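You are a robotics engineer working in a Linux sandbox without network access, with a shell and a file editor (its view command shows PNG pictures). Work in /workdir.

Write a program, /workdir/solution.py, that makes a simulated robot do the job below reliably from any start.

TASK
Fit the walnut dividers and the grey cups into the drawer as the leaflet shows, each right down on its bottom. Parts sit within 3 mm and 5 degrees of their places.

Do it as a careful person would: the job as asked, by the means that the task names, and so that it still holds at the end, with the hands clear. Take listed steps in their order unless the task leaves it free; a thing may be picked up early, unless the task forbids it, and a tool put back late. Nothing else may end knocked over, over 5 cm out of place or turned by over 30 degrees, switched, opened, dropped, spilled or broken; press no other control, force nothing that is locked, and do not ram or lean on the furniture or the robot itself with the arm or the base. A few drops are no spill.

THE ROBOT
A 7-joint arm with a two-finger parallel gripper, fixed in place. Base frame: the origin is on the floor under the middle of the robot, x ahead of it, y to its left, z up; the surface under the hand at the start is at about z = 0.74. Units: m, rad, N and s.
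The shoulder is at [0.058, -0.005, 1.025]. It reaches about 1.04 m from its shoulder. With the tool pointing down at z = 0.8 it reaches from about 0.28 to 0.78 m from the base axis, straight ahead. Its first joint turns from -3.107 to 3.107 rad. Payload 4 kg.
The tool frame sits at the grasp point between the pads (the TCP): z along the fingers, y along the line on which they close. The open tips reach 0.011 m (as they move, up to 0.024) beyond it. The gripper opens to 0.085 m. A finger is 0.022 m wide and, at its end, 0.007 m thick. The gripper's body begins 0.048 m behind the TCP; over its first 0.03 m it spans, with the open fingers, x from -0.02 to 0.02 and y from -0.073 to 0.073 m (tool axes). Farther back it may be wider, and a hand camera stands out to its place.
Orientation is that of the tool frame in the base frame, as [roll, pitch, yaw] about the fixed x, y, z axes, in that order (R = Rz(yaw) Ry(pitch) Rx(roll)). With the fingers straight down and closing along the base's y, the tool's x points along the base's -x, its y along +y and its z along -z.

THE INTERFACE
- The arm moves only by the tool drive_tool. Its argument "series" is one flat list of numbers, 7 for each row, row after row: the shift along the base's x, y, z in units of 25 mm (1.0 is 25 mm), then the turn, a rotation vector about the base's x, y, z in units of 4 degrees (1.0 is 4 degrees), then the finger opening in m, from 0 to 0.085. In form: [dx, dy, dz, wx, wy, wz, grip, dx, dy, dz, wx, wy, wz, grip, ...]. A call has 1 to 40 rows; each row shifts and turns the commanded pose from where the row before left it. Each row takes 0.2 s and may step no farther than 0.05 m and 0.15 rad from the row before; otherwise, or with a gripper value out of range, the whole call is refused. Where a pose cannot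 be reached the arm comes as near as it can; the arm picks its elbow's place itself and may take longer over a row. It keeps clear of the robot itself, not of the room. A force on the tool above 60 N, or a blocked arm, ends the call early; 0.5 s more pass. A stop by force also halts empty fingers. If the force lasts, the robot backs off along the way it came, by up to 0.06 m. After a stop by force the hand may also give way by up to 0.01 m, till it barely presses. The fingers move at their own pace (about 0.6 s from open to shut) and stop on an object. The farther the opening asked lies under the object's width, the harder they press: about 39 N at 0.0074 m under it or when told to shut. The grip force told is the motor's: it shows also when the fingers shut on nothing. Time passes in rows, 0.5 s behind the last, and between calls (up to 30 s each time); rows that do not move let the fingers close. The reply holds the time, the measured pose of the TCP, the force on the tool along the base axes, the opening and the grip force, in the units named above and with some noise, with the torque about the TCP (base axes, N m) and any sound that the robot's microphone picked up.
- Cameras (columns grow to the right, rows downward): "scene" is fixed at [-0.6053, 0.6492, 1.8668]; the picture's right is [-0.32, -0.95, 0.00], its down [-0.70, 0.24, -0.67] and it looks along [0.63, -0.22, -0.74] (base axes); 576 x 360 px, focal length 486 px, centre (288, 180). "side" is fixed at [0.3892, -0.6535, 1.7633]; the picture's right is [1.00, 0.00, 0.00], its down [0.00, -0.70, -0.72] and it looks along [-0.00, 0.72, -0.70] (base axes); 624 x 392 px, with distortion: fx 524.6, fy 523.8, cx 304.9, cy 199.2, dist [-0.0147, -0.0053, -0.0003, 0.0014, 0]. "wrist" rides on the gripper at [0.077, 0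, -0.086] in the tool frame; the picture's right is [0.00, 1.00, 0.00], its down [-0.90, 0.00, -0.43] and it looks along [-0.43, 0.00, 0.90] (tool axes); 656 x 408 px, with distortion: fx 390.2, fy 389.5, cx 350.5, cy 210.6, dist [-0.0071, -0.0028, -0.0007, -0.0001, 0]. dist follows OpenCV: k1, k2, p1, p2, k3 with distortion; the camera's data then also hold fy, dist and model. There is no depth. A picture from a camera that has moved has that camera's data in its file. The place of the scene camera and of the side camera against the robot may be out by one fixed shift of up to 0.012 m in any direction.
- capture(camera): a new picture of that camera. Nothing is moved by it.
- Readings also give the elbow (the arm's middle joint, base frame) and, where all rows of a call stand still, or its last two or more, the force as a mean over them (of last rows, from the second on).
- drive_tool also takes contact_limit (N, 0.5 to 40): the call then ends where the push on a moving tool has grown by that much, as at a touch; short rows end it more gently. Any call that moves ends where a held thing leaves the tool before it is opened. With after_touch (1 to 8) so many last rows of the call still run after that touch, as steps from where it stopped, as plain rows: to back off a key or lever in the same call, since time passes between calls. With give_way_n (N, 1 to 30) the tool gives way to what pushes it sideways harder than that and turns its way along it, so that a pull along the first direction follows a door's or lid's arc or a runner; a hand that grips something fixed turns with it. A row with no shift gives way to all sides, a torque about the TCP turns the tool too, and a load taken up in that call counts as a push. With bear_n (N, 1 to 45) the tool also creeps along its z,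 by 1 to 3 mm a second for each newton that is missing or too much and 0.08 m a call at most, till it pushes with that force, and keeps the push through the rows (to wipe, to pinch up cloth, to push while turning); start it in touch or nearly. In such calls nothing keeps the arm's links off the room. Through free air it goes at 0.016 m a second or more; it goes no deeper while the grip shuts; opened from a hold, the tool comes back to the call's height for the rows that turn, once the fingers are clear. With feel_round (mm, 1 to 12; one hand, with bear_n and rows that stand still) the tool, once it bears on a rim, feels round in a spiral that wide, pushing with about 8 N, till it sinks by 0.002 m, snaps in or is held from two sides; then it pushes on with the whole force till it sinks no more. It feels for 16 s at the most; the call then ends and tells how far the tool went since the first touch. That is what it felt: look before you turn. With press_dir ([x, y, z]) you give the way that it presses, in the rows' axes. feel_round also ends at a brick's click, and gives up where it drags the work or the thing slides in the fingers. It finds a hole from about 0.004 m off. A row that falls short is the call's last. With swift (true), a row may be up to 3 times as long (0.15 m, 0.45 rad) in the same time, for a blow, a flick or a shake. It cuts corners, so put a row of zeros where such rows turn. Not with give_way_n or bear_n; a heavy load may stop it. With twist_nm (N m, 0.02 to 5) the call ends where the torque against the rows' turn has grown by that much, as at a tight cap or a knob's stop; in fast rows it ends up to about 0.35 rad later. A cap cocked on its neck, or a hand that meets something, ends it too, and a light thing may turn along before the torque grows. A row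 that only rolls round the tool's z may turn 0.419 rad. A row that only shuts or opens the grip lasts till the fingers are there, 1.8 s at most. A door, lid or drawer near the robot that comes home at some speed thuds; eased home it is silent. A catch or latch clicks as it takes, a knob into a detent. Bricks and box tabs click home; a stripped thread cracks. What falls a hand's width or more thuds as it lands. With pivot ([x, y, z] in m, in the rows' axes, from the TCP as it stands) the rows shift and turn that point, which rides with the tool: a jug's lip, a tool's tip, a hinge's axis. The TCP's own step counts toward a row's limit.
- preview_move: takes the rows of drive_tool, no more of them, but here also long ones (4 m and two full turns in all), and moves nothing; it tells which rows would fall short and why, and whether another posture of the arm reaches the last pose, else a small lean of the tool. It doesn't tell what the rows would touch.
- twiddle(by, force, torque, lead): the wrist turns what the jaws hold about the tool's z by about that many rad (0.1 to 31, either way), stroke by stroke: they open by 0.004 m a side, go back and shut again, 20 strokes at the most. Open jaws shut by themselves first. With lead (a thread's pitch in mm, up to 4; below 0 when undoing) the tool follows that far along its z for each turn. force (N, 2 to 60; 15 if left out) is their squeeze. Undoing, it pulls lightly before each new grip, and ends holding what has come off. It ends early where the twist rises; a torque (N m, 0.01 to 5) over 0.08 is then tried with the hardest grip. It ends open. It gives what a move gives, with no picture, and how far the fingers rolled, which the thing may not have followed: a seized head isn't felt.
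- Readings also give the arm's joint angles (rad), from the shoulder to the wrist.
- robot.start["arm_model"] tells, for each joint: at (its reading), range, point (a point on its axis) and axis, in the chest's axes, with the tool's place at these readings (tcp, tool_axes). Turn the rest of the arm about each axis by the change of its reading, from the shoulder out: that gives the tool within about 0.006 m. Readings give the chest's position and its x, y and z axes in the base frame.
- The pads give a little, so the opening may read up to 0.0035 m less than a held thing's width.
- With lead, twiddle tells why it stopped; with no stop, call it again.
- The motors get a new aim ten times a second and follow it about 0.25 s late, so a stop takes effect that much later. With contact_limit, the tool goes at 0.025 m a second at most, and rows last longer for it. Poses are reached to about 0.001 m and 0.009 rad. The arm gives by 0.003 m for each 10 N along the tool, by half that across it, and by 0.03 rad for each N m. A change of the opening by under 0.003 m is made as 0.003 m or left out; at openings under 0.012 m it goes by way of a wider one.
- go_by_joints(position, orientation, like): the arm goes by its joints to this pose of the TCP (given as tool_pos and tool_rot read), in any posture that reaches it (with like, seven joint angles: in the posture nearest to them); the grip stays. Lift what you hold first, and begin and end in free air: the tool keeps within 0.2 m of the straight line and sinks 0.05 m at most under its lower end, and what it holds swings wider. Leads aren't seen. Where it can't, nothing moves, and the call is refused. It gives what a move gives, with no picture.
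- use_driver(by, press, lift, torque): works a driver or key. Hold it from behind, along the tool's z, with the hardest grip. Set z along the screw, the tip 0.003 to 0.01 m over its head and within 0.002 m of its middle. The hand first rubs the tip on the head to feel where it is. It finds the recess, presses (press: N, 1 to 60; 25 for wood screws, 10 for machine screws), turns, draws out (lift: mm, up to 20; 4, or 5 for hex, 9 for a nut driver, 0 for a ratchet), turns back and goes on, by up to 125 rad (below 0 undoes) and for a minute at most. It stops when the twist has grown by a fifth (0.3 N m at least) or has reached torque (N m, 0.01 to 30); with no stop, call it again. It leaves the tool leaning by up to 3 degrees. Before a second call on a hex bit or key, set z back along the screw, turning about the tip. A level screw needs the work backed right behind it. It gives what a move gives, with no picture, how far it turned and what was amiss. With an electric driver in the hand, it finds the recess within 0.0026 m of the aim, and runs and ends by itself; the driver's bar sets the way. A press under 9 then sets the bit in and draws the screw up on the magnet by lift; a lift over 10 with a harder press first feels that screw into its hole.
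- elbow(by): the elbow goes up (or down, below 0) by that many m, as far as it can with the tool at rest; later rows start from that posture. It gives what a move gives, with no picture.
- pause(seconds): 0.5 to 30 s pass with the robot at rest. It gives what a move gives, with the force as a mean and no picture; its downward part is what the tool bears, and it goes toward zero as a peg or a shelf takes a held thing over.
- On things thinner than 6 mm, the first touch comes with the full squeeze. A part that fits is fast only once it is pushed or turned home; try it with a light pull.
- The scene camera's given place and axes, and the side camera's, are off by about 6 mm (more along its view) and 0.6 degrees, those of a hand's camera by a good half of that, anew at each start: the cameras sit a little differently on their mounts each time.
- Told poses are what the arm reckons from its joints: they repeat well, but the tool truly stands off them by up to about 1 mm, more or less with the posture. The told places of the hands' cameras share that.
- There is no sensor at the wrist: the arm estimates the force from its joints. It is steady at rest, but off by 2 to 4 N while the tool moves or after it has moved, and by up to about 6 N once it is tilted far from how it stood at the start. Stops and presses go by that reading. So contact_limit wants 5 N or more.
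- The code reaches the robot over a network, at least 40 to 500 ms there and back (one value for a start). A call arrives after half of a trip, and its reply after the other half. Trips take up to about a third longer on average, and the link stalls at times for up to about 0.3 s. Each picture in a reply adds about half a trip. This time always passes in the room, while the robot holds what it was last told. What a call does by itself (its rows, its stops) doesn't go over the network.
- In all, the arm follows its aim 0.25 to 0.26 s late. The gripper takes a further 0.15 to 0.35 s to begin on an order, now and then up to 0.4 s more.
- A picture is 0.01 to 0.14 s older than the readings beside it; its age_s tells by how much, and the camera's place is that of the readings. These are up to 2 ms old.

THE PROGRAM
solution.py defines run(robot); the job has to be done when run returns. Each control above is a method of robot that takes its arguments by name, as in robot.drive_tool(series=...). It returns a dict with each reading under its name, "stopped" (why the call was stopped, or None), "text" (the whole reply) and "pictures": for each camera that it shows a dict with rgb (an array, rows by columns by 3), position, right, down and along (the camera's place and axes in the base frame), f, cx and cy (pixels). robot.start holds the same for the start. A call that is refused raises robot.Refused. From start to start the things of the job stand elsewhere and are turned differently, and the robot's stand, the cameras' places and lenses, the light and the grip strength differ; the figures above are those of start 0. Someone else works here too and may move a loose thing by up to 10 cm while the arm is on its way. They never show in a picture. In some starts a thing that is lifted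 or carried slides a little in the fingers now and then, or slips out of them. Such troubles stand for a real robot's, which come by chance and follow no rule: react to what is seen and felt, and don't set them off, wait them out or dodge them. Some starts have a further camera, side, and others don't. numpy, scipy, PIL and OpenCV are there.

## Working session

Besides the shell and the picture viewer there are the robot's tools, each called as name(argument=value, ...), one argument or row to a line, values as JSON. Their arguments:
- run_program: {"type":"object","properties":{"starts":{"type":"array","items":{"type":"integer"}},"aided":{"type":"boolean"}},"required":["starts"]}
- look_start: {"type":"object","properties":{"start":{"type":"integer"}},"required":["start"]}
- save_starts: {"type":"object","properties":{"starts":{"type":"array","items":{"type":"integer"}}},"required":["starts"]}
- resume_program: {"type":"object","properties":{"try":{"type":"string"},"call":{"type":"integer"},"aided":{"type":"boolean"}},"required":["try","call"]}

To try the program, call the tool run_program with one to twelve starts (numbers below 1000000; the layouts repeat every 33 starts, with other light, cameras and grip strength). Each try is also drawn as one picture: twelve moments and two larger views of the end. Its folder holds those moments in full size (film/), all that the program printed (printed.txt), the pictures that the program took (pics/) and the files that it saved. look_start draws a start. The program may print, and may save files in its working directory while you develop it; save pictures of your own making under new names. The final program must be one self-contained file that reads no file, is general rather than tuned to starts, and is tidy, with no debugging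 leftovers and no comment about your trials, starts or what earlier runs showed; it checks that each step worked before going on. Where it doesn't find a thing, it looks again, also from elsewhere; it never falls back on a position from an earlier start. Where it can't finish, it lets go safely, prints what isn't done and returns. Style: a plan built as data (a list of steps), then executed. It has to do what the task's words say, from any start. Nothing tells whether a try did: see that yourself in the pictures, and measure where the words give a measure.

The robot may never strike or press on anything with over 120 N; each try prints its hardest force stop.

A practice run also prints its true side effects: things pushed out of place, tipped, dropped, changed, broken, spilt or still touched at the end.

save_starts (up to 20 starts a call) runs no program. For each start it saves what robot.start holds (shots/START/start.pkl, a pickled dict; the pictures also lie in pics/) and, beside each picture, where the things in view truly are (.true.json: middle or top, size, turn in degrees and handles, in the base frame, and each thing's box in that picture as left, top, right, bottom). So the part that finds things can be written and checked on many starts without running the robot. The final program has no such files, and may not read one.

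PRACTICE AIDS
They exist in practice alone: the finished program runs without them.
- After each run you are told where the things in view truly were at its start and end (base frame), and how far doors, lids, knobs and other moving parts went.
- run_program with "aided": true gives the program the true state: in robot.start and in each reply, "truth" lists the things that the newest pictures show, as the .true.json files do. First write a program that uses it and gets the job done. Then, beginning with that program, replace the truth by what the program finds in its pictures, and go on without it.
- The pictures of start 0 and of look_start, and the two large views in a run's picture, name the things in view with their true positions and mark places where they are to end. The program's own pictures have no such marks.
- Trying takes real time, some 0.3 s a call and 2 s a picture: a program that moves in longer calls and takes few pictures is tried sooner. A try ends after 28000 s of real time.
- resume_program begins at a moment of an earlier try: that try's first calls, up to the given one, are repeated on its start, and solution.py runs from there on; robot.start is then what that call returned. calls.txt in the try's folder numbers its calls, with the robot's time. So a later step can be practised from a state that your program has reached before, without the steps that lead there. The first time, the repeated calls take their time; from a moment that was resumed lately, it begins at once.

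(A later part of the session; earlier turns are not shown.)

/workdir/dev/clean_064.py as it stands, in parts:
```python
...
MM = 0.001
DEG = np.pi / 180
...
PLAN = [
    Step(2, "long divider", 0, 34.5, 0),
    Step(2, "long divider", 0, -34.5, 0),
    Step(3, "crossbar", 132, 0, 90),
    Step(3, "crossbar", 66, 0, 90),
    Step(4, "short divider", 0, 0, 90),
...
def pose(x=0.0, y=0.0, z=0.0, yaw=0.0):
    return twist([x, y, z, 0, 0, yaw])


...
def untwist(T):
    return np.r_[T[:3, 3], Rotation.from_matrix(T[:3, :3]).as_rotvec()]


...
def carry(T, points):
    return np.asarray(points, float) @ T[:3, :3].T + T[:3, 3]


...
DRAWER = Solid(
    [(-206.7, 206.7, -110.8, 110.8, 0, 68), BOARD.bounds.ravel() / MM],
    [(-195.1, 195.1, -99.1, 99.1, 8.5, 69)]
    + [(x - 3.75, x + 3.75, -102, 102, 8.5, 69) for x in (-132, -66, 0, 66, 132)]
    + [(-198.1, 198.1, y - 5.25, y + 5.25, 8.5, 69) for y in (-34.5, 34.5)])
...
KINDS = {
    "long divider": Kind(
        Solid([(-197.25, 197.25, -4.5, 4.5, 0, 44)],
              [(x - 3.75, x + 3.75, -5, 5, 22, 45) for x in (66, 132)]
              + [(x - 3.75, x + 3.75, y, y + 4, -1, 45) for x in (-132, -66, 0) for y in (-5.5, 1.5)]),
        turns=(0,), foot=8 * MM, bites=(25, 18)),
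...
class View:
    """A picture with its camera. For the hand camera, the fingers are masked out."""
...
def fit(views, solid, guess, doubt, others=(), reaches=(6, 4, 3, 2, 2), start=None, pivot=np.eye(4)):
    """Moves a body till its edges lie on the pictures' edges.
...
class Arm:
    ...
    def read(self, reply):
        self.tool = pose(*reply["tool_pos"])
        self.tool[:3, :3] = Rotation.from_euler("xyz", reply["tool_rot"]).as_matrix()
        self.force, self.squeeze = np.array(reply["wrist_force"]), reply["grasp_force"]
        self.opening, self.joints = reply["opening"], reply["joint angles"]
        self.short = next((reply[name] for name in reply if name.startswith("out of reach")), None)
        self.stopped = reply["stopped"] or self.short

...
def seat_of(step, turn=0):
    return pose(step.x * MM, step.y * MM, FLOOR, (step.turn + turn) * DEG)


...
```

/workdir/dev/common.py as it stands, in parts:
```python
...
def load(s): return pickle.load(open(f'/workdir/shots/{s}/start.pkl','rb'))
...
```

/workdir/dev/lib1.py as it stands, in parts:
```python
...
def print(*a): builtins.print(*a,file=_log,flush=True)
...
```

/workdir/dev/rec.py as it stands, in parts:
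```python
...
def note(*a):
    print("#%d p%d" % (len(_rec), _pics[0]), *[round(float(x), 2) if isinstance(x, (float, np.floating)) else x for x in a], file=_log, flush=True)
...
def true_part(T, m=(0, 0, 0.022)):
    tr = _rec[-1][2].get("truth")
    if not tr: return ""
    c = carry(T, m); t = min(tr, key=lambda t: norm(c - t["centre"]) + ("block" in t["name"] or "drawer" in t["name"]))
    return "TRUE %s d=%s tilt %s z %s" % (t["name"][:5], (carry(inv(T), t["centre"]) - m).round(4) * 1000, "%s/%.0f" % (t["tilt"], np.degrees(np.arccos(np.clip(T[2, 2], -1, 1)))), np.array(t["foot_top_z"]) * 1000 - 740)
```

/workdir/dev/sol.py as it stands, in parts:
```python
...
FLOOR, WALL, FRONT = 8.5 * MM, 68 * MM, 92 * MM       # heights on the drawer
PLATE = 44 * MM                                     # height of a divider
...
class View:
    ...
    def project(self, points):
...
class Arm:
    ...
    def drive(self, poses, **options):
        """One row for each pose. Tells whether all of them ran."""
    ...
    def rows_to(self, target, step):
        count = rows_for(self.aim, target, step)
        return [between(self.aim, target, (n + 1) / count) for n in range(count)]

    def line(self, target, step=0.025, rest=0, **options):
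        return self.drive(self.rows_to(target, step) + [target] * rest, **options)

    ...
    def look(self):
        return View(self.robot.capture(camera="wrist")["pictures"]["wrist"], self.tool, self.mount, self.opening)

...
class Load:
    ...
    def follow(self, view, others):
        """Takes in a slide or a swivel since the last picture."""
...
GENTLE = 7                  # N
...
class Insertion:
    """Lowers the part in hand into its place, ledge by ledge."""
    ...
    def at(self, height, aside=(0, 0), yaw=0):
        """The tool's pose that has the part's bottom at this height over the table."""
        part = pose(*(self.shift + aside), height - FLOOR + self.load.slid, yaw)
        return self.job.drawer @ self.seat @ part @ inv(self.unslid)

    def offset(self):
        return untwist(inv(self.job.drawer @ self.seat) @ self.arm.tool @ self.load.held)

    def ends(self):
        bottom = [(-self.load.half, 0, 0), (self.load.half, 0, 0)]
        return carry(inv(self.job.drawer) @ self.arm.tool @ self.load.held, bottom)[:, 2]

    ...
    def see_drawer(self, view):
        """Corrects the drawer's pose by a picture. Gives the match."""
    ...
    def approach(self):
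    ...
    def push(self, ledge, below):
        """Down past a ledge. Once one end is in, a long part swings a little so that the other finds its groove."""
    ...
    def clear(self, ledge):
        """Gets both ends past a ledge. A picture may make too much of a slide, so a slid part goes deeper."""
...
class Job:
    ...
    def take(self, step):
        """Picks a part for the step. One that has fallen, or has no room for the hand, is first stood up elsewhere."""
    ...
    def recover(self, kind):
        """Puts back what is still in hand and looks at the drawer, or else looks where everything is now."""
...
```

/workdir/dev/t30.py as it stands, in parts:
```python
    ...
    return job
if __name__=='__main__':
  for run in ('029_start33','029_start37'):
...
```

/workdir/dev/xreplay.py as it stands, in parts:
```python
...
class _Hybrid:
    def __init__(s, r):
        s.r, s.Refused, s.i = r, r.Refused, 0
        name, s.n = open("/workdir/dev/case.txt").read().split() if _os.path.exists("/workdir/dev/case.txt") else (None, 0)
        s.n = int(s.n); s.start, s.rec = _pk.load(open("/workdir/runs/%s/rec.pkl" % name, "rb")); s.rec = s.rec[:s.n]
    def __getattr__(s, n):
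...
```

```bash
cd /workdir/dev; cat resume.py; sed -n '/^class View/,/^def calibrate/p' clean_064.py | head -190; sed -n 296,436p ../src/p4_job.py
```

```text
# usage: resume.py RUN INDEX extra.py... -> solution.py that restores the job at that mark and calls go(job)
import sys,glob,pickle,base64
d=glob.glob('/workdir/runs/%s*'%sys.argv[1])[0]; marks=pickle.load(open(d+'/marks.pkl','rb')); m=marks[int(sys.argv[2])]
src=''.join(open(f).read() for f in sorted(glob.glob('/workdir/src/p[0-9]_*.py')))+open('/workdir/dev/rec.py').read()
src+='''

def go(job):
    for step in PLAN[len(job.done):]:
        mark(job); job.fit_part(step)
    job.tidy(); job.withdraw()
'''+''.join(open('/workdir/dev/'+f).read() for f in sys.argv[3:])+'''

def _run(robot):
    import base64
    call, st, arm = _pk.loads(base64.b64decode(%r)); _base[:] = call, 0
    job = Job.__new__(Job); job.robot = robot; job.__dict__.update(st); job.parts = [Part(*p) for p in st["parts"]]
    job.blocks = [Part(*p) for p in st["blocks"]]; job.fallen = st["fallen"] and Part(*st["fallen"]); job.done = PLAN[:st["done"]]
    job.first_blocks = [Part(*p) for p in st.get("first_blocks", st["blocks"])]
    job.arm = Arm.__new__(Arm); job.arm.__dict__.update(arm); job.arm.robot = robot
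    job.leaflet = [(LEAFLET, T) for T in st.get("leaflet_at", [])]; job.filled = DRAWER; job.load = job.doubted = None; job.tried = []
    for step in job.done: job.filled = job.filled.joined(KINDS[step.kind].solid, seat_of(step))
    go(job)
'''%(base64.b64encode(pickle.dumps(m)))
open('/workdir/solution.py','w').write(src); print('try',d.split('/')[-1],'call',m[0])
class View:
    """A picture with its camera. For the hand camera, the fingers are masked out."""

    def __init__(self, picture, tool=None, mount=None, opening=None):
        self.image = cv2.GaussianBlur(np.asarray(picture["rgb"], np.float32), (0, 0), 0.7)
        self.camera = camera_pose(picture) if tool is None else tool @ mount
        self.focal = np.array([picture["f"], picture.get("fy", picture["f"])])
        self.centre = np.array([picture["cx"], picture["cy"]]) - 0.5
        self.lens = np.asarray(picture.get("dist", np.zeros(5)), float)
        self.tool, self.opening = tool, opening
        self.free = np.ones(self.image.shape[:2], np.uint8)
        if tool is not None:
            for box in finger_boxes(opening):
                outline = cv2.convexHull(self.project(carry(tool, lattice(*box))).round().astype(np.int32))
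                cv2.fillConvexPoly(self.free, outline, 0)
        self.free = cv2.erode(self.free, np.ones((9, 9), np.uint8), borderValue=0)

    def project(self, points):
        seen = carry(inv(self.camera), points)
        x, y = np.clip(seen[:, :2] / np.maximum(seen[:, 2:], MM), -2, 2).T
        k1, k2, p1, p2, k3 = self.lens
        r = np.minimum(x * x + y * y, 2)
        bend = 1 + r * (k1 + r * (k2 + r * k3))
        return self.centre + self.focal * np.c_[x * bend + 2 * p1 * x * y + p2 * (r + 2 * x * x),
                                                y * bend + 2 * p2 * x * y + p1 * (r + 2 * y * y)]

    def shows(self, points, bodies=()):
        """Which of the points are in the picture, behind neither a finger nor one of the bodies."""
        shown = self.read(self.free, points) > 0
        for solid, T in bodies:
            shown[shown] = ~solid.hides(carry(inv(T), self.camera[:3, 3]), carry(inv(T), points[shown]))
        return shown

    def rays(self):
        """The directions of every fourth pixel, rows by columns by 3."""
        rows, columns = (np.arange(1.5, size, 4) for size in self.free.shape)
        matrix = np.r_[np.c_[np.diag(self.focal), self.centre], [[0, 0, 1]]]
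        flat = cv2.undistortPoints(lattice(rows, columns)[:, None, ::-1].copy(), matrix, self.lens)[:, 0]
        rays = np.c_[flat, np.ones(len(flat))] @ self.camera[:3, :3].T
        return (rays / norm(rays, axis=1)[:, None]).reshape(len(rows), -1, 3)

    def ranges(self, bodies):
        """How far those rays run before they meet one of the bodies."""
        rays = self.rays()
        hits = [solid.entry(carry(inv(T), self.camera[:3, 3]), rays.reshape(-1, 3) @ T[:3, :3]) for solid, T in bodies]
        return np.min(hits + [np.full(rays[..., 0].size, 9.0)], axis=0).reshape(rays.shape[:2])

    def read(self, layer, points):
        pixels = (self.project(points) + 0.5) * layer.shape[1] / self.free.shape[1]
        pixels = np.clip(pixels.astype(int), 0, np.array(layer.shape[1::-1]) - 1)
        return layer[pixels[:, 1], pixels[:, 0]]

    def layer(self, name):
        """How much each pixel looks like walnut, pale wood, paper or the dark inside of a cup: 0 to 1."""
        logs = np.log(self.image + 6)
        red, yellow, light = logs[..., 0] - logs[..., 1], logs[..., 1] - logs[..., 2], self.image[..., 1]
        grey = (abs(red) < 0.22) & (-0.3 < yellow) & (yellow < 0.17) & (light > 90)
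        if grey.mean() > 0.05:                      # whatever the cast, wood is yellower than the table
            grey &= yellow < np.percentile(yellow[grey], 20) + 0.08
            red, yellow = red - np.median(red[grey]), yellow - np.median(yellow[grey])
            light = light / np.percentile(light[grey], 30)
        else:
            light = light / 160
        walnut = ramp(red - 0.45 * yellow, 0.05, 0.13) * ramp(yellow, 0.0, 0.08)
        return {"walnut": walnut, "walnut top": walnut * ramp(light, -0.6, 0.8),
                "pale": ramp(yellow, 0.04, 0.12) * ramp(red, -0.04, 0.0) * (1 - walnut),
                "paper": ramp(light, 0.8, 2) * ramp(yellow, 0.2, 0.14),
                "dark": ramp(light, 0.75, 0.3) * ramp(red, 0.16, 0.08) * ramp(yellow, 0.2, 0.1)}[name]

    def grain(self):
        """The direction of the edges round each pixel, as a complex number with the doubled angle."""
        down, right = np.gradient(self.image, axis=(0, 1))
        field = ((down - 1j * right) ** 2).sum(2)
        return gaussian_filter(field / (abs(field) + 15), 3) * self.free

    def edge_offsets(self, pixels, normals, reach):
        """How far along its normal the nearest clear edge is from each pixel, and its contrast."""
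        steps = np.arange(-reach - 1, reach + 1.25, 0.5)
        profile = 0
        for aside in (-1.5, 0, 1.5):
            at = (pixels + aside * normals[:, ::-1] * (1, -1))[:, None] + steps[:, None] * normals[:, None]
            profile = profile + cv2.remap(self.image, at.astype(np.float32), None, cv2.INTER_CUBIC,
                                          borderMode=cv2.BORDER_REPLICATE) / 3
        slope = norm(profile[:, 2:] - profile[:, :-2], axis=2)
        before, here, after, steps = slope[:, :-2], slope[:, 1:-1], slope[:, 2:], steps[2:-2]
        peaks = here * ((here >= before) & (here > after))
        best = np.arange(len(pixels)), (np.sqrt(peaks) * np.exp(-(steps / reach) ** 2)).argmax(1)
        fine = 0.25 * (before - after)[best] / np.minimum((before - 2 * here + after)[best], -1e-6)
        return steps[best[1]] + np.clip(fine, -0.5, 0.5), peaks[best]


# ---------------------------------------------------------------- fitting shapes to pictures

Fit = namedtuple("Fit", "pose match count information")


def outline(view, solid, T, others=()):
    """The visible edge points of a body, with their pixels, normals and edge numbers."""
    ends = view.project(carry(T, solid.edges.reshape(-1, 3))).reshape(-1, 2, 2)
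    lengths = norm(ends[:, 1] - ends[:, 0], axis=1)
    points, along, edge = solid.edge_points(np.clip(lengths / 3.5, 0, 30 + lengths / 10).astype(int))
    shown = view.shows(carry(T, points), [(solid, T), *others])
    points, along, edge = points[shown], along[shown], edge[shown]
    pixels = view.project(carry(T, points))
    ahead = view.project(carry(T, points + along * MM)) - pixels
    normals = ahead[:, ::-1] * (-1, 1) / np.maximum(norm(ahead, axis=1), 1e-9)[:, None]

    eye = carry(inv(T), view.camera[:3, 3])
    aside = np.cross(points - eye, along)
    aside *= 0.02 * MM / np.maximum(norm(aside, axis=1), 1e-9)[:, None]
    outer = ~(solid.hides(eye, eye + 3 * (points + aside - eye)) & solid.hides(eye, eye + 3 * (points - aside - eye)))
    clear = np.ones(len(points), bool)
    a, b = cKDTree(pixels).query_pairs(4, output_type="ndarray").T
    gaps = abs(((pixels[a] - pixels[b]) * normals[a]).sum(1))
    crowded = (edge[a] != edge[b]) & (abs((normals[a] * normals[b]).sum(1)) > 0.8) & (0.3 < gaps) & (gaps < 3)
    for one, other in ((a, b), (b, a)):
        clear[one[crowded & (outer[other] | ~outer[one])]] = False
    return points[clear], pixels[clear], normals[clear], edge[clear]


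def fit(views, solid, guess, doubt, others=(), reaches=(6, 4, 3, 2, 2), start=None, pivot=np.eye(4)):
    """Moves a body till its edges lie on the pictures' edges.

    doubt: how far the guess may be off along and about the axes of the body's pivot, in mm and degrees.
    The match is the share of the visible edges that have an edge of the picture on them.
    """
    prior = np.diag((np.array(doubt) * np.repeat([MM, DEG], 3)) ** -2.0)
    placed = lambda six: guess @ about(pivot, twist(six))
    six = np.zeros(6) if start is None else untwist(inv(guess @ pivot) @ start @ pivot)
    match, count, information = 0.0, 0, np.zeros((6, 6))
    for reach in reaches:
        slopes, gaps, weights, edges = [], [], [], []
        for number, view in enumerate(views):
            points, pixels, normals, edge = outline(view, solid, placed(six), others)
            if len(points):
                offsets, contrast = view.edge_offsets(pixels, normals, reach)
                moved = [view.project(carry(placed(six + d), points)) for d in 1e-5 * np.eye(6)]
                slopes.append(np.stack([((m - pixels) * normals).sum(1) / 1e-5 for m in moved], 1))
                gaps.append(offsets)
                weights.append(ramp(contrast, 2.5, 9))
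                edges.append(edge + number * len(solid.edges))
        if not slopes:
            return Fit(guess, 0.0, 0, information)
        slopes, gaps, weights, edges = map(np.concatenate, (slopes, gaps, weights, edges))
        members = np.unique(edges)[:, None] == edges
        both, step = np.c_[slopes, gaps], np.zeros(6)
        for width in np.array([1.5, 1, 0.7, 0.5, 0.5, 0.5]) * reach / 1.3:
            # Each point is off by its own noise, and each edge as a whole by its bevel and blur.
            trust = weights / (1 + ((gaps - slopes @ step) / width) ** 2) ** 2 / 0.5 ** 2
            sums = (members * trust) @ both
            normal = (both.T * trust) @ both - (sums.T / (members @ trust + 0.25 ** -2)) @ sums
            information = normal[:6, :6]
            step = np.linalg.solve(information + prior, normal[:6, 6] - prior @ six)
        six = six + step
        met = (abs(gaps - slopes @ step) < 1) & (weights > 0.15)
        match = np.average(met, weights=np.bincount(edges)[edges] ** -0.5)
        count = len(gaps)
    return Fit(placed(six), float(match), count, information)


def search(views, solid, guess, doubt, others=(), span=6 * MM, pivot=np.eye(4)):
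    """The best of several fits that start from places round the guess."""
    fits = [fit(views, solid, guess, doubt, others, (7, 5, 3), guess @ pose(x, y), pivot)
            for x, y in lattice((0, -span, span), (0, -span, span))]
    return fit(views, solid, guess, doubt, others, (3, 2, 2), max(fits, key=lambda f: f.match).pose, pivot)


def calibrate(views, fits):
OFFSETS = [(0, 0), (0.7, 0), (0.3, 0.8), (0.3, -0.8), (1.5, 0), (0.7, 1.5), (0.7, -1.5)]
RUB = [(0, 0), (1, 0), (1, 1), (0, 1), (-1, 1), (-1, 0), (-1, -1), (0, -1), (1, -1), (0, 0),
       (-1, 1), (-1, -1), (0, 0), (1, 1), (0, 0)]


def ledges(step):
    """The heights of a part's bottom at which it has to slip into grooves, notches or a cell."""
    if step.kind == "long divider":
        return [WALL]
    if step.kind == "crossbar":
        return [WALL, FLOOR + PLATE / 2]
    return [WALL, FLOOR + PLATE] if step.y or step.kind == "cup" else [FLOOR + PLATE]


class Insertion:
    """Lowers the part in hand into its place, ledge by ledge."""

    def __init__(self, job, step):
        self.job, self.arm, self.load = job, job.arm, job.load
        self.seat, self.ledges = inv(job.drawer) @ job.load.grasp.goal, ledges(step)
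        self.margin = 4 * MM + self.load.half * DEG         # above a ledge, the part is clear of it
        self.depth = 3 * MM + self.load.half * 3 * DEG      # below it, an end that is held up shows
        self.inward = -np.sign(step.y) * self.seat[1, :2] * (step.kind == "short divider")
        self.shift = np.zeros(2)
        self.steer_by_load()

    def steer_by_load(self):
        self.unslid = self.load.held @ pose(z=self.load.slid)

    def at(self, height, aside=(0, 0), yaw=0):
        """The tool's pose that has the part's bottom at this height over the table."""
        part = pose(*(self.shift + aside), height - FLOOR + self.load.slid, yaw)
        return self.job.drawer @ self.seat @ part @ inv(self.unslid)

    def offset(self):
        return untwist(inv(self.job.drawer @ self.seat) @ self.arm.tool @ self.load.held)

    def ends(self):
        bottom = [(-self.load.half, 0, 0), (self.load.half, 0, 0)]
        return carry(inv(self.job.drawer) @ self.arm.tool @ self.load.held, bottom)[:, 2]

    def height(self):
        return self.ends().mean()

    def see_drawer(self, view):
        """Corrects the drawer's pose by a picture. Gives the match."""
        found = fit([view], self.job.filled, self.job.drawer, (2, 2, 0.5, 0.05, 0.05, 0.3),
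                    [(self.load.solid, view.tool @ self.load.seen)], pivot=pose(*self.seat[:2, 3], WALL))
        note("   drawer", found.match, untwist(inv(self.job.drawer @ self.seat) @ found.pose @ self.seat) / U, "ends", self.ends() / MM, true_part(self.arm.tool @ self.load.held))
        if found.match > 0.55:
            self.job.drawer = found.pose
        return found.match

    def approach(self):
        for _ in range(3):
            self.arm.travel(self.at(FRONT + self.margin + 2 * MM), CARRY)
            view = self.arm.look()
            self.arm.mount = pose(y=-self.load.check(view)) @ self.arm.mount
            view.camera = view.tool @ self.arm.mount
            if self.see_drawer(view) > 0.55:
                return
            self.job.find_drawer()
        raise Trouble("the drawer is not where it was")

    def line_up(self, height):
        """Over the place. The wrist ignores small turns, so it is brought to its heading by larger ones."""
        self.steer_by_load()
        self.arm.glide(self.arm.rows_to(self.at(height), 0.015))
        self.arm.anchor()
        for kick in (1.2, -1.5, 1.8, -2.1, 2.4, -2.7):
            note("   settle", self.offset() / U)
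            if abs(self.offset()[5]) * self.load.half < 0.4 * MM:
                break
            self.arm.glide([self.at(height, yaw=kick * DEG), self.at(height)])

    def push(self, ledge, below):
        """Down past a ledge. Once one end is in, a long part swings a little so that the other finds its groove."""
        start = min(ledge + self.margin, self.height())
        rows = self.arm.rows_to(self.at(start), 5 * MM)
        rows += [self.at(height) for height in np.arange(start, below - 3 * MM, -1.5 * MM)[1:]]
        for n, height in enumerate(np.arange(below - 4 * MM, below - self.depth, -MM)):
            rows.append(self.at(height, yaw=(1, 0, -1, 0)[n % 4] * DEG * (self.load.half > 0.05)))
        free = self.arm.drive(rows + [self.at(below - self.depth)], contact_limit=GENTLE)
        note("  push", ledge / MM, self.shift / MM, free, self.offset() / U, self.arm.force)
        if not free and ledge != self.ledges[0]:
            pressed = self.height() - 3 * MM
            self.arm.drive([self.at(pressed, 1.5 * MM * np.array(aside)) for aside in RUB])
            note("  rub", pressed / MM, self.offset() / U, self.arm.force)
            if self.height() < pressed + MM:
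                free = self.arm.line(self.at(below - self.depth), 1.5 * MM, contact_limit=GENTLE)
                note("  push on", free, self.offset() / U, self.arm.force)

    def clear(self, ledge):
        """Gets both ends past a ledge. A picture may make too much of a slide, so a slid part goes deeper."""
        first, held_up = ledge == self.ledges[0], 0
        base = 0.6 * MM * self.inward if first else self.shift
        for away, across in OFFSETS:
            self.shift = base + np.array([-held_up * away, across]) * MM
            if first:
                self.line_up(ledge + self.margin)
            below = ledge - min(self.load.slid, 4 * MM)
            self.push(ledge, below)
            view = self.arm.look()
            self.load.follow(view, [(self.job.filled, self.job.drawer)])
            if self.see_drawer(view) < 0.4:
                raise Trouble("the drawer has been moved")
            if self.ends().max() < below - self.depth / 2 - 0.5 * MM:
                self.shift = self.shift - 0.6 * MM * self.inward * first
                return
            slope = np.diff(self.ends())[0]
            held_up = np.sign(slope) * (abs(slope) > self.depth / 2)
            swivel = abs(untwist(inv(self.unslid) @ self.load.held)[4])
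            note("  FAILED", ledge / MM, "swivel", swivel / DEG, "held up", held_up)
            if first:
                self.arm.line(raised(self.arm.aim, ledge + self.margin - self.ends().min()), 6 * MM)
            elif swivel > 4 * DEG:
                break
            else:
                self.arm.line(raised(self.arm.aim, 4 * MM))
        raise Trouble(f"the {self.load.kind} does not go in")

    def sink(self):
        """Down till the part meets the floor, or as far as the fingers may go. If it sticks, it is set level again."""
        for away in (1.1, 0.6, 0.6, 0.6):           # mm from the end that rubs in its groove
            lowest = FLOOR - self.load.slid + (self.load.grasp.spare or -3 * MM)
            near = min(FLOOR + 16 * MM, self.height())
            rows = [self.at(height) for height in np.arange(lowest, near, 1.5 * MM)[::-1]]
            self.arm.drive(self.arm.rows_to(self.at(near), 4 * MM) + rows, contact_limit=GENTLE)
            note("  sink", self.shift / MM, not self.arm.stopped, self.offset() / U, self.arm.force)
            if self.height() < FLOOR + self.load.grasp.spare + 12 * MM:
                return
            self.arm.line(raised(self.arm.aim, 4 * MM), 2 * MM, rest=1)
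            self.load.follow(self.arm.look(), [(self.job.filled, self.job.drawer)])
            note("  STUCK", self.ends() / MM)
            self.shift = self.shift - (away * MM * np.sign(np.diff(self.ends())[0]), 0)
            self.steer_by_load()
            self.arm.line(self.at(self.height()), rest=1)

    def run(self):
        self.approach()
        for ledge in self.ledges:
```

```bash
cd /workdir/dev; cat > t69.py <<'E'
import sys,pickle; sys.path.insert(0,'/workdir/dev')
from clean_064 import *
np.set_printoptions(precision=2,suppress=True,linewidth=200)
U=np.repeat([MM,DEG],3)
def views(run):
    start,rec=pickle.load(open('/workdir/runs/%s/rec.pkl'%run,'rb')); marks=pickle.load(open('/workdir/runs/%s/marks.pkl'%run,'rb'))
    last=None
    for i,(n,k,r) in enumerate(rec):
        if 'tool_pos' in r and n!='capture': last=r
        if n=='capture' and 'wrist' in r['pictures']:
            T=pose(*last['tool_pos']); T[:3,:3]=Rotation.from_euler('xyz',last['tool_rot']).as_matrix()
            m=[m for m in marks if m[0]<=i]
            if m: 
                p=dict(r['pictures']['wrist']); p['rgb']=cv2.imdecode(p['rgb'],1)
                yield i+1,View(p,T,m[-1][2]['mount'],last['opening']),m[-1][1]
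if __name__=='__main__':
  for run,calls in (('066_start728',(190,194,196,210,214,234,238,258,262,282,286,306,310,312,326,330)),('066_start700',(195,199,215,219,235,239,259,263,265))):
    for i,v,st in views(run):
        if i not in calls: continue
        D=st['drawer']; done=PLAN[:st['done']]; parts=[(KINDS[s.kind].solid,D@seat_of(s)) for s in done]
        f=fit([v],DRAWER,D,(2,2,0.5,0.05,0.05,0.3),parts); D=f.pose
        parts=[(KINDS[s.kind].solid,D@seat_of(s)) for s in done]
        g=fit([v],parts[0][0],parts[0][1],(1,1,0.1,0.5,0.05,0.1),parts[1:]+[(DRAWER,D)])
        print(run,i,round(f.match,2),round(g.match,2),untwist(inv(parts[0][1])@g.pose)/U, carry(inv(parts[0][1])@g.pose,[-0.066,0,0.044])/MM-(-66,0,44))
E
python3 t69.py
```

```text
066_start728 190 0.89 0.86 [-0.03 -0.53 -0.09 -0.33 -0.01 -0.  ] [-0.04 -0.27 -0.1 ]
066_start728 194 0.92 0.89 [-0.03 -0.57 -0.03 -0.36 -0.01 -0.04] [-0.04 -0.25 -0.04]
066_start728 196 0.91 0.89 [-0.17 -0.62  0.08 -0.24  0.04 -0.04] [-0.14 -0.39  0.13]
066_start728 210 0.94 0.9 [ 0.18 -0.41  0.08 -0.17  0.03  0.  ] [ 0.2  -0.28  0.11]
066_start728 214 0.92 0.9 [ 0.21 -0.32  0.07 -0.06  0.01  0.03] [ 0.22 -0.31  0.08]
066_start728 234 0.95 0.89 [ 0.03 -0.27  0.01 -0.15 -0.   -0.  ] [ 0.03 -0.14  0.01]
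066_start728 238 0.91 0.85 [ 0.18 -0.43  0.04 -0.02  0.   -0.01] [ 0.18 -0.4   0.05]
066_start728 258 0.98 0.89 [ 0.14 -0.45  0.04 -0.13  0.01 -0.01] [ 0.15 -0.34  0.05]
066_start728 262 0.91 0.83 [ 0.06 -0.32  0.04 -0.01  0.01  0.03] [ 0.07 -0.34  0.05]
066_start728 282 0.96 0.9 [ 0.22 -0.31 -0.06 -0.11  0.    0.02] [ 0.22 -0.25 -0.05]
066_start728 286 0.93 0.88 [ 0.22 -0.35  0.06 -0.03  0.   -0.01] [ 0.22 -0.31  0.06]
066_start728 306 0.97 0.86 [ 0.13 -0.41  0.04 -0.17  0.01  0.01] [ 0.14 -0.29  0.06]
066_start728 310 0.96 0.86 [ 0.12 -0.34  0.02 -0.09 -0.    0.02] [ 0.12 -0.3   0.02]
066_start728 312 0.92 0.84 [ 0.2  -0.27 -0.14  0.03 -0.04  0.05] [ 0.17 -0.35 -0.18]
066_start728 326 0.86 0.89 [ 0.25 -0.27 -0.03 -0.04 -0.    0.02] [ 0.25 -0.26 -0.04]
066_start728 330 0.8 0.85 [ 0.03 -0.2  -0.02  0.03  0.01  0.02] [ 0.03 -0.25 -0.01]
066_start700 195 0.93 0.89 [ 0.17 -0.   -0.1  -0.11  0.01  0.02] [ 0.17  0.06 -0.09]
066_start700 199 0.94 0.93 [ 0.09 -0.23 -0.07 -0.37 -0.   -0.  ] [ 0.09  0.06 -0.07]
066_start700 215 0.97 0.86 [ 0.19  0.01 -0.02 -0.08 -0.01  0.04] [ 0.18  0.01 -0.03]
066_start700 219 0.94 0.89 [ 0.2  -0.03  0.03 -0.09 -0.02  0.01] [0.18 0.03 0.01]
066_start700 235 0.97 0.91 [ 0.29 -0.15  0.   -0.14  0.01  0.  ] [ 0.3  -0.04  0.01]
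066_start700 239 0.95 0.88 [ 0.43 -0.03 -0.04 -0.09 -0.    0.04] [ 0.42 -0.01 -0.05]
066_start700 259 0.97 0.92 [ 0.01  0.02  0.   -0.08  0.02  0.04] [0.02 0.03 0.02]
066_start700 263 0.92 0.87 [ 0.38 -0.12 -0.03 -0.16  0.01  0.04] [ 0.39 -0.04 -0.02]
066_start700 265 0.96 0.88 [ 0.29 -0.22 -0.05  0.17 -0.01  0.01] [ 0.28 -0.36 -0.07]
```

```bash
cd /workdir/dev; cat > xmap.py <<'E'

def go(job):
    step = PLAN[len(job.done)]; ledge = FLOOR + PLATE
    todo = [(0.6, 0), (0, 0.7), (0, -0.7), (0.6, 0.7), (0.6, -0.7), (-0.5, 0), (0.3, 0), (0, 0), (1.0, 0)] * 3
    job.tried, job.fresh = [], False
    while todo:
        try:
            job.take(step); ins = Insertion(job, step); ins.approach(); ins.clear(WALL); note("NEW GRASP")
            while todo:
                o = todo.pop(0); ins.shift = np.array(o) * MM
                job.arm.line(ins.at(ledge + ins.margin + MM), rest=1)
                ins.push(ledge, ledge); off = ins.offset() / U
                view = job.arm.look(); job.load.follow(view, [(job.filled, job.drawer)]); ins.see_drawer(view)
                swivel = untwist(inv(ins.unslid) @ job.load.held)[4] / DEG
                note("RESULT", o, "PASS" if ins.ends().max() < ledge - 2.5 * MM else "FAIL", off[[0, 1, 3, 4, 5]], swivel, ins.ends() / MM, true_part(job.arm.tool @ job.load.held))
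                if abs(swivel) > 3: break
                job.arm.line(ins.at(ledge + ins.margin + MM), 2 * MM)
        except Trouble as e: note("TROUBLE", e)
        job.recover(step.kind)
E
python3 resume.py 066_start728 8 xmap.py
```

```text
try 066_start728 call 202
```

resume_program(
  try="066_start728",
  call=202,
  aided=true,
)

```text
start 728: the program ran to its end; ended at 1391 s after 501 calls; force stops 0; side effects: none; picture: runs/067_start728/film.png
truly, at the start (base frame, m): long divider middle [0.649, -0.095, 0.77], turned -100.0 degrees; long divider middle [0.689, -0.103, 0.77], turned -100.0 degrees; notched crossbar middle [0.464, 0.165, 0.77], turned -72.0 degrees; notched crossbar middle [0.477, 0.125, 0.77], turned -72.0 degrees; short divider middle [0.376, -0.426, 0.77], turned -105.0 degrees; short divider middle [0.364, -0.469, 0.77], turned -105.0 degrees; short divider middle [0.353, -0.513, 0.77], turned -105.0 degrees; short divider middle [0.655, -0.424, 0.77], turned -81.0 degrees; short divider middle [0.663, -0.469, 0.77], turned -81.0 degrees; short divider middle [0.67, -0.513, 0.77], turned -81.0 degrees; square cup middle [0.404, 0.379, 0.769], turned 91.0 degrees; square cup middle [0.505, 0.257, 0.769], turned 79.0 degrees; square cup middle [0.734, 0.229, 0.769], turned -63.0 degrees; narrow slotted block middle [0.47, 0.145, 0.751], turned -72.0 degrees; grooved drawer middle [0.465, -0.155, 0.786], turned -90.0 degrees; long slotted block middle [0.669, -0.099, 0.751], turned -10.0 degrees
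truly, at the end (base frame, m): long divider middle [0.5, -0.146, 0.771], turned -90.0 degrees; long divider middle [0.431, -0.145, 0.771], turned -90.0 degrees; notched crossbar middle [0.465, -0.211, 0.771], turned -90.0 degrees; notched crossbar middle [0.465, -0.277, 0.771], turned -90.0 degrees; short divider middle [0.465, -0.146, 0.771], turned -90.0 degrees; short divider middle [0.465, -0.013, 0.771], turned -90.0 degrees; short divider middle [0.396, -0.079, 0.771], turned -90.0 degrees; short divider middle [0.535, -0.145, 0.771], turned -90.0 degrees; short divider middle [0.689, -0.457, 0.77], turned -81.0 degrees; short divider middle [0.669, -0.505, 0.77], turned -81.0 degrees; square cup middle [0.404, 0.379, 0.769], turned 91.0 degrees; square cup middle [0.505, 0.257, 0.769], turned 79.0 degrees; square cup middle [0.734, 0.229, 0.769], turned -63.0 degrees; grooved drawer middle [0.465, -0.155, 0.786], turned -90.0 degrees; long slotted block middle [0.668, -0.099, 0.751], turned -10.0 degrees
```

```bash
cd /workdir; cp dev/clean_064.py solution.py; grep -hE "RESULT|NEW GRASP|TROUBLE|CRASH" runs/067*/log.txt | cut -c1-170
```

```text
#12 p3 NEW GRASP
#15 p4 RESULT (0.6, 0) FAIL [ 0.4  -0.14 -0.2  -0.75  0.24] 7.6 [51.53 42.77] TRUE short d=[ 1.  -0.5 -0.2] tilt 0/8 z [47. 92.]
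#37 p9 NEW GRASP
#40 p10 RESULT (0, 0.7) FAIL [-0.42  0.57 -0.17  0.28  0.07] 8.54 [52.55 42.77] TRUE short d=[ 0.7 -0.2 -0.1] tilt 0/9 z [48. 92.]
#62 p15 NEW GRASP
#65 p16 RESULT (0, -0.7) PASS [ 0.13 -0.31 -0.02 -0.05 -0.  ] -0.13 [47.41 47.42] TRUE short d=[ 0.5 -0.4  0.2] tilt 0/0 z [48. 92.]
#69 p17 RESULT (0.6, 0.7) FAIL [ 0.4   0.67 -0.05 -0.01 -0.01] 9.3 [52.43 41.87] TRUE short d=[ 0.9 -0.3  0.5] tilt 0/9 z [48. 92.]
#91 p22 NEW GRASP
#94 p23 RESULT (0.6, -0.7) PASS [ 0.63 -0.25  0.19 -0.16 -0.08] 0.1 [47.63 47.68] TRUE short d=[-0.6 -0.3 -0.4] tilt 0/0 z [48. 93.]
#98 p24 RESULT (-0.5, 0) PASS [-0.07 -0.03  0.19 -0.04 -0.24] -0.28 [47.97 48.45] TRUE short d=[-0.4  0.6  0. ] tilt 0/0 z [49. 93.]
#102 p25 RESULT (0.3, 0) PASS [ 0.56 -0.    0.18 -0.43 -0.2 ] -0.12 [47.85 48.17] TRUE short d=[-0.6  0.6  0.3] tilt 0/0 z [49. 93.]
#106 p26 RESULT (0, 0) PASS [-0.01  0.04  0.18 -0.28 -0.2 ] -0.07 [47.37 47.64] TRUE short d=[-0.3  0.5 -0.1] tilt 0/0 z [48. 92.]
#110 p27 RESULT (1.0, 0) FAIL [ 0.65  0.33  0.18 -0.18 -0.13] 9.27 [54.22 43.95] TRUE short d=[0.6 0.2 0.7] tilt 0/9 z [50. 94.]
#132 p32 NEW GRASP
#135 p33 RESULT (0.6, 0) FAIL [ 0.44 -0.3  -0.01 -0.15 -0.03] 10.05 [53.04 41.95] TRUE short d=[ 0.4 -0.3  0.1] tilt 0/10 z [48. 92.]
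#157 p38 NEW GRASP
#160 p39 RESULT (0, 0.7) PASS [ 0.4   0.74 -0.06  0.13 -0.23] 0.35 [47.78 47.23] TRUE short d=[-0.1 -0.4 -0.1] tilt 0/1 z [48. 93.]
#164 p40 RESULT (0, -0.7) FAIL [-0.35 -0.58 -0.04  0.48 -0.17] 10.94 [54.43 42.05] TRUE short d=[ 0.8 -0.2  0.6] tilt 0/11 z [49. 93.]
#191 p46 NEW GRASP
#194 p47 RESULT (0.6, 0.7) FAIL [-0.72  0.18  0.01 -0.85 -0.08] -6.98 [46.58 54.61] TRUE short d=[-1.4 -0.4  2.7] tilt 24/7 z [ 43. 109.]
#216 p52 NEW GRASP
#219 p53 RESULT (0.6, -0.7) FAIL [ 0.36  0.09  0.38 -0.07  0.12] 9.14 [53.9  43.55] TRUE short d=[ 0.7 -0.3 -0.2] tilt 0/9 z [49. 93.]
#251 p60 NEW GRASP
#254 p61 RESULT (-0.5, 0) FAIL [-0.29  0.06  0.06 -0.21 -0.02] 5.51 [50.71 44.65] TRUE short d=[-0.1  0.4  0.6] tilt 0/6 z [49. 93.]
#276 p66 NEW GRASP
#279 p67 RESULT (0.3, 0) FAIL [ 0.5   0.06  0.35 -0.25  0.08] 7.45 [51.64 43.41] TRUE short d=[-0.8 -0.4  0. ] tilt 0/7 z [48. 92.]
#301 p72 NEW GRASP
#304 p73 RESULT (0, 0) PASS [-0.23  0.3   0.28  0.    0.22] 3.84 [49.2  44.89] TRUE short d=[0.  0.5 0.1] tilt 0/4 z [48. 92.]
#326 p78 NEW GRASP
#329 p79 RESULT (1.0, 0) FAIL [1.   0.23 0.27 0.04 0.02] 7.5 [51.58 43.31] TRUE short d=[0.1 0.4 0. ] tilt 0/8 z [48. 92.]
#351 p84 NEW GRASP
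#354 p85 RESULT (0.6, 0) FAIL [ 0.86  0.02  0.14 -0.43 -0.21] 4.41 [50.25 45.37] TRUE short d=[-0.6  0.6 -0.4] tilt 0/5 z [48. 92.]
#376 p90 NEW GRASP
#379 p91 RESULT (0, 0.7) PASS [-0.15  0.61  0.25  0.12 -0.15] 5.42 [49.9  43.95] TRUE short d=[0.1 0.  0.5] tilt 0/5 z [47. 92.]
#401 p96 NEW GRASP
#404 p97 RESULT (0, -0.7) PASS [ 0.16 -0.21  0.01 -0.2  -0.14] -0.74 [46.1 46.9] TRUE short d=[-0.6 -0.2 -0.1] tilt 0/1 z [47. 91.]
#408 p98 RESULT (0.6, 0.7) PASS [ 0.71  0.58 -0.12 -0.77 -0.17] -0.55 [47.82 48.47] TRUE short d=[-0.2 -0.1  0.1] tilt 0/0 z [49. 93.]
#412 p99 RESULT (0.6, -0.7) PASS [ 1.   -0.33 -0.03 -0.58  0.12] -0.85 [48.55 49.49] TRUE short d=[-0.4 -0.1  0.2] tilt 0/1 z [50. 94.]
#416 p100 RESULT (-0.5, 0) FAIL [ 0.33  0.47 -0.15 -0.72 -0.14] 7.39 [52.05 43.7 ] TRUE short d=[-0.3  0.1  0.7] tilt 0/8 z [49. 93.]
#438 p105 NEW GRASP
#441 p106 RESULT (0.3, 0) FAIL [ 0.07  0.11 -0.11 -0.01 -0.03] 6.1 [50.95 43.99] TRUE short d=[-0.2 -0.5 -0.1] tilt 0/6 z [48. 92.]
#463 p111 NEW GRASP
#466 p112 RESULT (0, 0) FAIL [ 0.13  0.01 -0.03  0.11  0.05] 5.99 [50.36 43.74] TRUE short d=[-0.4 -0.5  0.2] tilt 0/6 z [48. 92.]
#488 p117 NEW GRASP
#491 p118 RESULT (1.0, 0) FAIL [ 0.84  0.21  0.1  -0.24  0.06] 6.47 [50.9  43.96] TRUE short d=[-0.  -0.3 -0.3] tilt 0/6 z [48. 92.]
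```

```bash
cd /workdir; md5sum solution.py dev/clean_064.py; cd runs; echo pushes: $(cat 0[2-5]*/log.txt 2>/dev/null | grep -c "push 52.5"); grep -H "FAILED 52.5" 0[0-6]*/log.txt | grep -v "^06[67]" | cut -c1-110 | tail -40; python3 - <<'E'
import pickle
s,rec=pickle.load(open('/workdir/runs/067_start728/rec.pkl','rb'))
for t in rec[14][2]['truth'][:4]: print(t)
E
```

```text
8e85f93242fe9d6c1c90de1ca6eb0f12  solution.py
8e85f93242fe9d6c1c90de1ca6eb0f12  dev/clean_064.py
pushes: 996
033_start39/log.txt:#2420 p607   FAILED 52.5 swivel 0.64 held up -0.0
033_start39/log.txt:#2424 p608   FAILED 52.5 swivel 0.83 held up -0.0
033_start39/log.txt:#2428 p609   FAILED 52.5 swivel 0.78 held up -0.0
033_start39/log.txt:#2452 p614   FAILED 52.5 swivel 0.11 held up 0.0
033_start39/log.txt:#2456 p615   FAILED 52.5 swivel 0.08 held up -0.0
033_start39/log.txt:#2460 p616   FAILED 52.5 swivel 0.09 held up -0.0
033_start39/log.txt:#2464 p617   FAILED 52.5 swivel 0.28 held up -0.0
033_start39/log.txt:#2468 p618   FAILED 52.5 swivel 0.32 held up -0.0
033_start39/log.txt:#2472 p619   FAILED 52.5 swivel 0.49 held up -0.0
033_start39/log.txt:#2476 p620   FAILED 52.5 swivel 0.54 held up -0.0
033_start39/log.txt:#2500 p625   FAILED 52.5 swivel 0.18 held up -0.0
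033_start39/log.txt:#2504 p626   FAILED 52.5 swivel 0.12 held up -0.0
033_start39/log.txt:#2508 p627   FAILED 52.5 swivel 0.14 held up 0.0
033_start39/log.txt:#2512 p628   FAILED 52.5 swivel 0.02 held up -0.0
033_start39/log.txt:#2516 p629   FAILED 52.5 swivel 0.01 held up 0.0
033_start39/log.txt:#2520 p630   FAILED 52.5 swivel 0.14 held up -0.0
033_start39/log.txt:#2524 p631   FAILED 52.5 swivel 0.92 held up -0.0
037_start49/log.txt:#312 p90   FAILED 52.5 swivel 2.61 held up 1.0
037_start49/log.txt:#315 p91   FAILED 52.5 swivel 2.78 held up 1.0
037_start49/log.txt:#318 p92   FAILED 52.5 swivel 3.37 held up 1.0
037_start49/log.txt:#321 p93   FAILED 52.5 swivel 6.32 held up 1.0
037_start49/log.txt:#348 p99   FAILED 52.5 swivel 0.5 held up -0.0
037_start49/log.txt:#351 p100   FAILED 52.5 swivel 0.65 held up -0.0
037_start53/log.txt:#412 p109   FAILED 52.5 swivel 12.8 held up 1.0
038_start167/log.txt:#215 p51   FAILED 52.5 swivel 10.72 held up -1.0
038_start167/log.txt:#258 p60   FAILED 52.5 swivel 1.61 held up 0.0
038_start167/log.txt:#263 p61   FAILED 52.5 swivel 12.71 held up 1.0
039_start230/log.txt:#224 p51   FAILED 52.5 swivel 7.06 held up -1.0
042_start15/log.txt:#236 p67   FAILED 52.5 swivel 8.05 held up 1.0
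042_start19/log.txt:#227 p63   FAILED 52.5 swivel 0.42 held up 0.0
042_start19/log.txt:#232 p64   FAILED 52.5 swivel 5.86 held up -1.0
042_start19/log.txt:#237 p65   FAILED 52.5 swivel 0.45 held up 0.0
042_start19/log.txt:#242 p66   FAILED 52.5 swivel 0.16 held up 0.0
042_start19/log.txt:#247 p67   FAILED 52.5 swivel 0.26 held up 0.0
042_start19/log.txt:#252 p68   FAILED 52.5 swivel 0.32 held up 0.0
042_start19/log.txt:#257 p69   FAILED 52.5 swivel 0.02 held up 0.0
042_start19/log.txt:#339 p85   FAILED 52.5 swivel 1.75 held up 1.0
042_start19/log.txt:#343 p86   FAILED 52.5 swivel 0.34 held up 0.0
042_start4/log.txt:#344 p85   FAILED 52.5 swivel 9.78 held up -1.0
044_start64/log.txt:#439 p126   FAILED 52.5 swivel 6.17 held up -1.0
{'name': 'long divider', 'centre': [0.5, -0.145, 0.771], 'size': [0.395, 0.009, 0.044], 'yaw': -90.0, 'tilt': 0, 'foot_top_z': [0.749, 0.793]}
{'name': 'long divider', 'centre': [0.43, -0.145, 0.771], 'size': [0.395, 0.009, 0.044], 'yaw': -90.0, 'tilt': 0, 'foot_top_z': [0.749, 0.793]}
{'name': 'notched crossbar', 'centre': [0.465, -0.211, 0.771], 'size': [0.006, 0.202, 0.044], 'yaw': -90.0, 'tilt': 0, 'foot_top_z': [0.749, 0.793]}
{'name': 'notched crossbar', 'centre': [0.465, -0.277, 0.771], 'size': [0.006, 0.202, 0.044], 'yaw': -90.0, 'tilt': 0, 'foot_top_z': [0.749, 0.793]}
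```

```bash
cd /workdir/dev; cat > t70.py <<'E'
from t69 import *
ims=[]
for i,v,st in views('066_start728'):
    if i not in (226,234,238,240,310,312): continue
    D=st['drawer']; done=PLAN[:st['done']]; parts=[(KINDS[s.kind].solid,D@seat_of(s)) for s in done]
    D=fit([v],DRAWER,D,(2,2,0.5,0.05,0.05,0.3),parts).pose
    c=v.project(carry(D,[[-0.066,0.045,0.0525]]))[0]; h=40 if i==226 else 130; k=400/(2*h)
    M=np.array([[k,0,200-k*c[0]],[0,k,200-k*c[1]]]); im=cv2.warpAffine(v.image,M,(400,400),flags=cv2.INTER_CUBIC)
    im=(255*(im.clip(0,255)/255)**0.7).astype(np.uint8).copy()
    for x in (-132,-66,0):
        for pts in ([(x-3.75,39,52.5),(x-3.75,36,52.5),(x+3.75,36,52.5),(x+3.75,39,52.5)],[(x-3.75,99.1,68),(x-3.75,102,68),(x+3.75,102,68),(x+3.75,99.1,68)]):
            for p in v.project(carry(D,np.array(pts)*MM))@M[:,:2].T+M[:,2]: cv2.circle(im,tuple(p.round().astype(int)),1,(0,255,0),-1)
    cv2.putText(im,str(i),(4,16),0,0.55,(255,255,0),2); ims.append(im[...,::-1])
cv2.imwrite('/workdir/v/a.png',np.vstack([np.hstack(ims[:3]),np.hstack(ims[3:])]))
E
python3 t70.py
```

```text
(no output)
```

View /workdir/v/a.png

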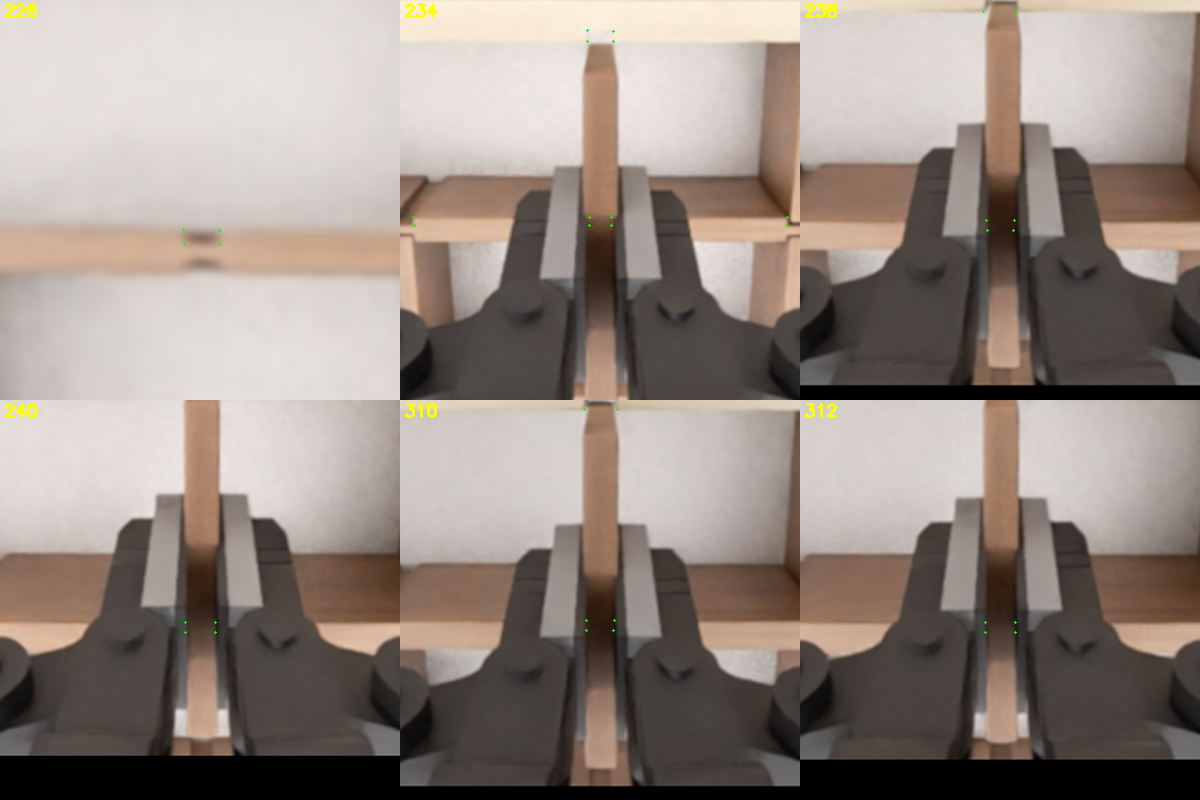

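```bash
cd /workdir/dev; cat > xmap.py <<'E'

def go(job):
    step = PLAN[len(job.done)]; ledge = FLOOR + PLATE
    job.tried, job.fresh = [], False
    for variant in ["plain", "across", "swing", "slow"] * 5:
        try:
            job.take(step); ins = Insertion(job, step); ins.approach(); ins.clear(WALL)
            if variant == "plain": ins.push(ledge, ledge)
            else:
                rows = job.arm.rows_to(ins.at(ledge + 4 * MM), 5 * MM) + [ins.at(ledge + 2.5 * MM)]
                for n, h in enumerate(np.arange(ledge + 1.2 * MM, ledge - 2.3 * MM, -0.2 * MM)):
                    s = (1, 0, -1, 0)[n % 4] * (variant != "slow")
                    if variant == "swing":
                        a = s * 1.3 * DEG
                        rows.append(ins.at(h, (0, a * ins.inward[0] * job.load.half), a))
                    else: rows.append(ins.at(h, (0, s * 1.2 * MM)))
                rows += [ins.at(ledge - 3.5 * MM), ins.at(ledge - ins.depth)]
                job.arm.drive(rows, contact_limit=GENTLE)
            off = ins.offset() / U; stop = job.arm.stopped
            view = job.arm.look(); job.load.follow(view, [(job.filled, job.drawer)]); ins.see_drawer(view)
            swivel = untwist(inv(ins.unslid) @ job.load.held)[4] / DEG
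            note("RESULT", variant, "PASS" if ins.ends().max() < ledge - 2.8 * MM else "FAIL", off[[0, 1, 3, 4, 5]], swivel, ins.ends() / MM, bool(stop))
        except Trouble as e: note("TROUBLE", e)
        job.recover(step.kind)
E
python3 resume.py 066_start728 8 xmap.py
```

```text
try 066_start728 call 202
```

resume_program(
  try="066_start728",
  call=202,
  aided=true,
)

```text
start 728: the program ran to its end; ended at 1492 s after 533 calls; force stops 0; side effects: none; picture: runs/068_start728/film.png
truly, at the start (base frame, m): long divider middle [0.649, -0.095, 0.77], turned -100.0 degrees; long divider middle [0.689, -0.103, 0.77], turned -100.0 degrees; notched crossbar middle [0.464, 0.165, 0.77], turned -72.0 degrees; notched crossbar middle [0.477, 0.125, 0.77], turned -72.0 degrees; short divider middle [0.376, -0.426, 0.77], turned -105.0 degrees; short divider middle [0.364, -0.469, 0.77], turned -105.0 degrees; short divider middle [0.353, -0.513, 0.77], turned -105.0 degrees; short divider middle [0.655, -0.424, 0.77], turned -81.0 degrees; short divider middle [0.663, -0.469, 0.77], turned -81.0 degrees; short divider middle [0.67, -0.513, 0.77], turned -81.0 degrees; square cup middle [0.404, 0.379, 0.769], turned 91.0 degrees; square cup middle [0.505, 0.257, 0.769], turned 79.0 degrees; square cup middle [0.734, 0.229, 0.769], turned -63.0 degrees; narrow slotted block middle [0.47, 0.145, 0.751], turned -72.0 degrees; grooved drawer middle [0.465, -0.155, 0.786], turned -90.0 degrees; long slotted block middle [0.669, -0.099, 0.751], turned -10.0 degrees
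truly, at the end (base frame, m): long divider middle [0.5, -0.146, 0.771], turned -90.0 degrees; long divider middle [0.43, -0.145, 0.771], turned -90.0 degrees; notched crossbar middle [0.465, -0.211, 0.771], turned -90.0 degrees; notched crossbar middle [0.465, -0.277, 0.771], turned -90.0 degrees; short divider middle [0.465, -0.146, 0.771], turned -90.0 degrees; short divider middle [0.465, -0.013, 0.771], turned -90.0 degrees; short divider middle [0.396, -0.079, 0.771], turned -90.0 degrees; short divider middle [0.535, -0.145, 0.771], turned -90.0 degrees; short divider middle [0.661, -0.465, 0.77], turned -73.0 degrees; short divider middle [0.675, -0.508, 0.77], turned -73.0 degrees; square cup middle [0.404, 0.379, 0.769], turned 91.0 degrees; square cup middle [0.505, 0.257, 0.769], turned 79.0 degrees; square cup middle [0.734, 0.229, 0.769], turned -63.0 degrees; grooved drawer middle [0.465, -0.155, 0.786], turned -90.0 degrees; long slotted block middle [0.668, -0.099, 0.751], turned -10.0 degrees
```

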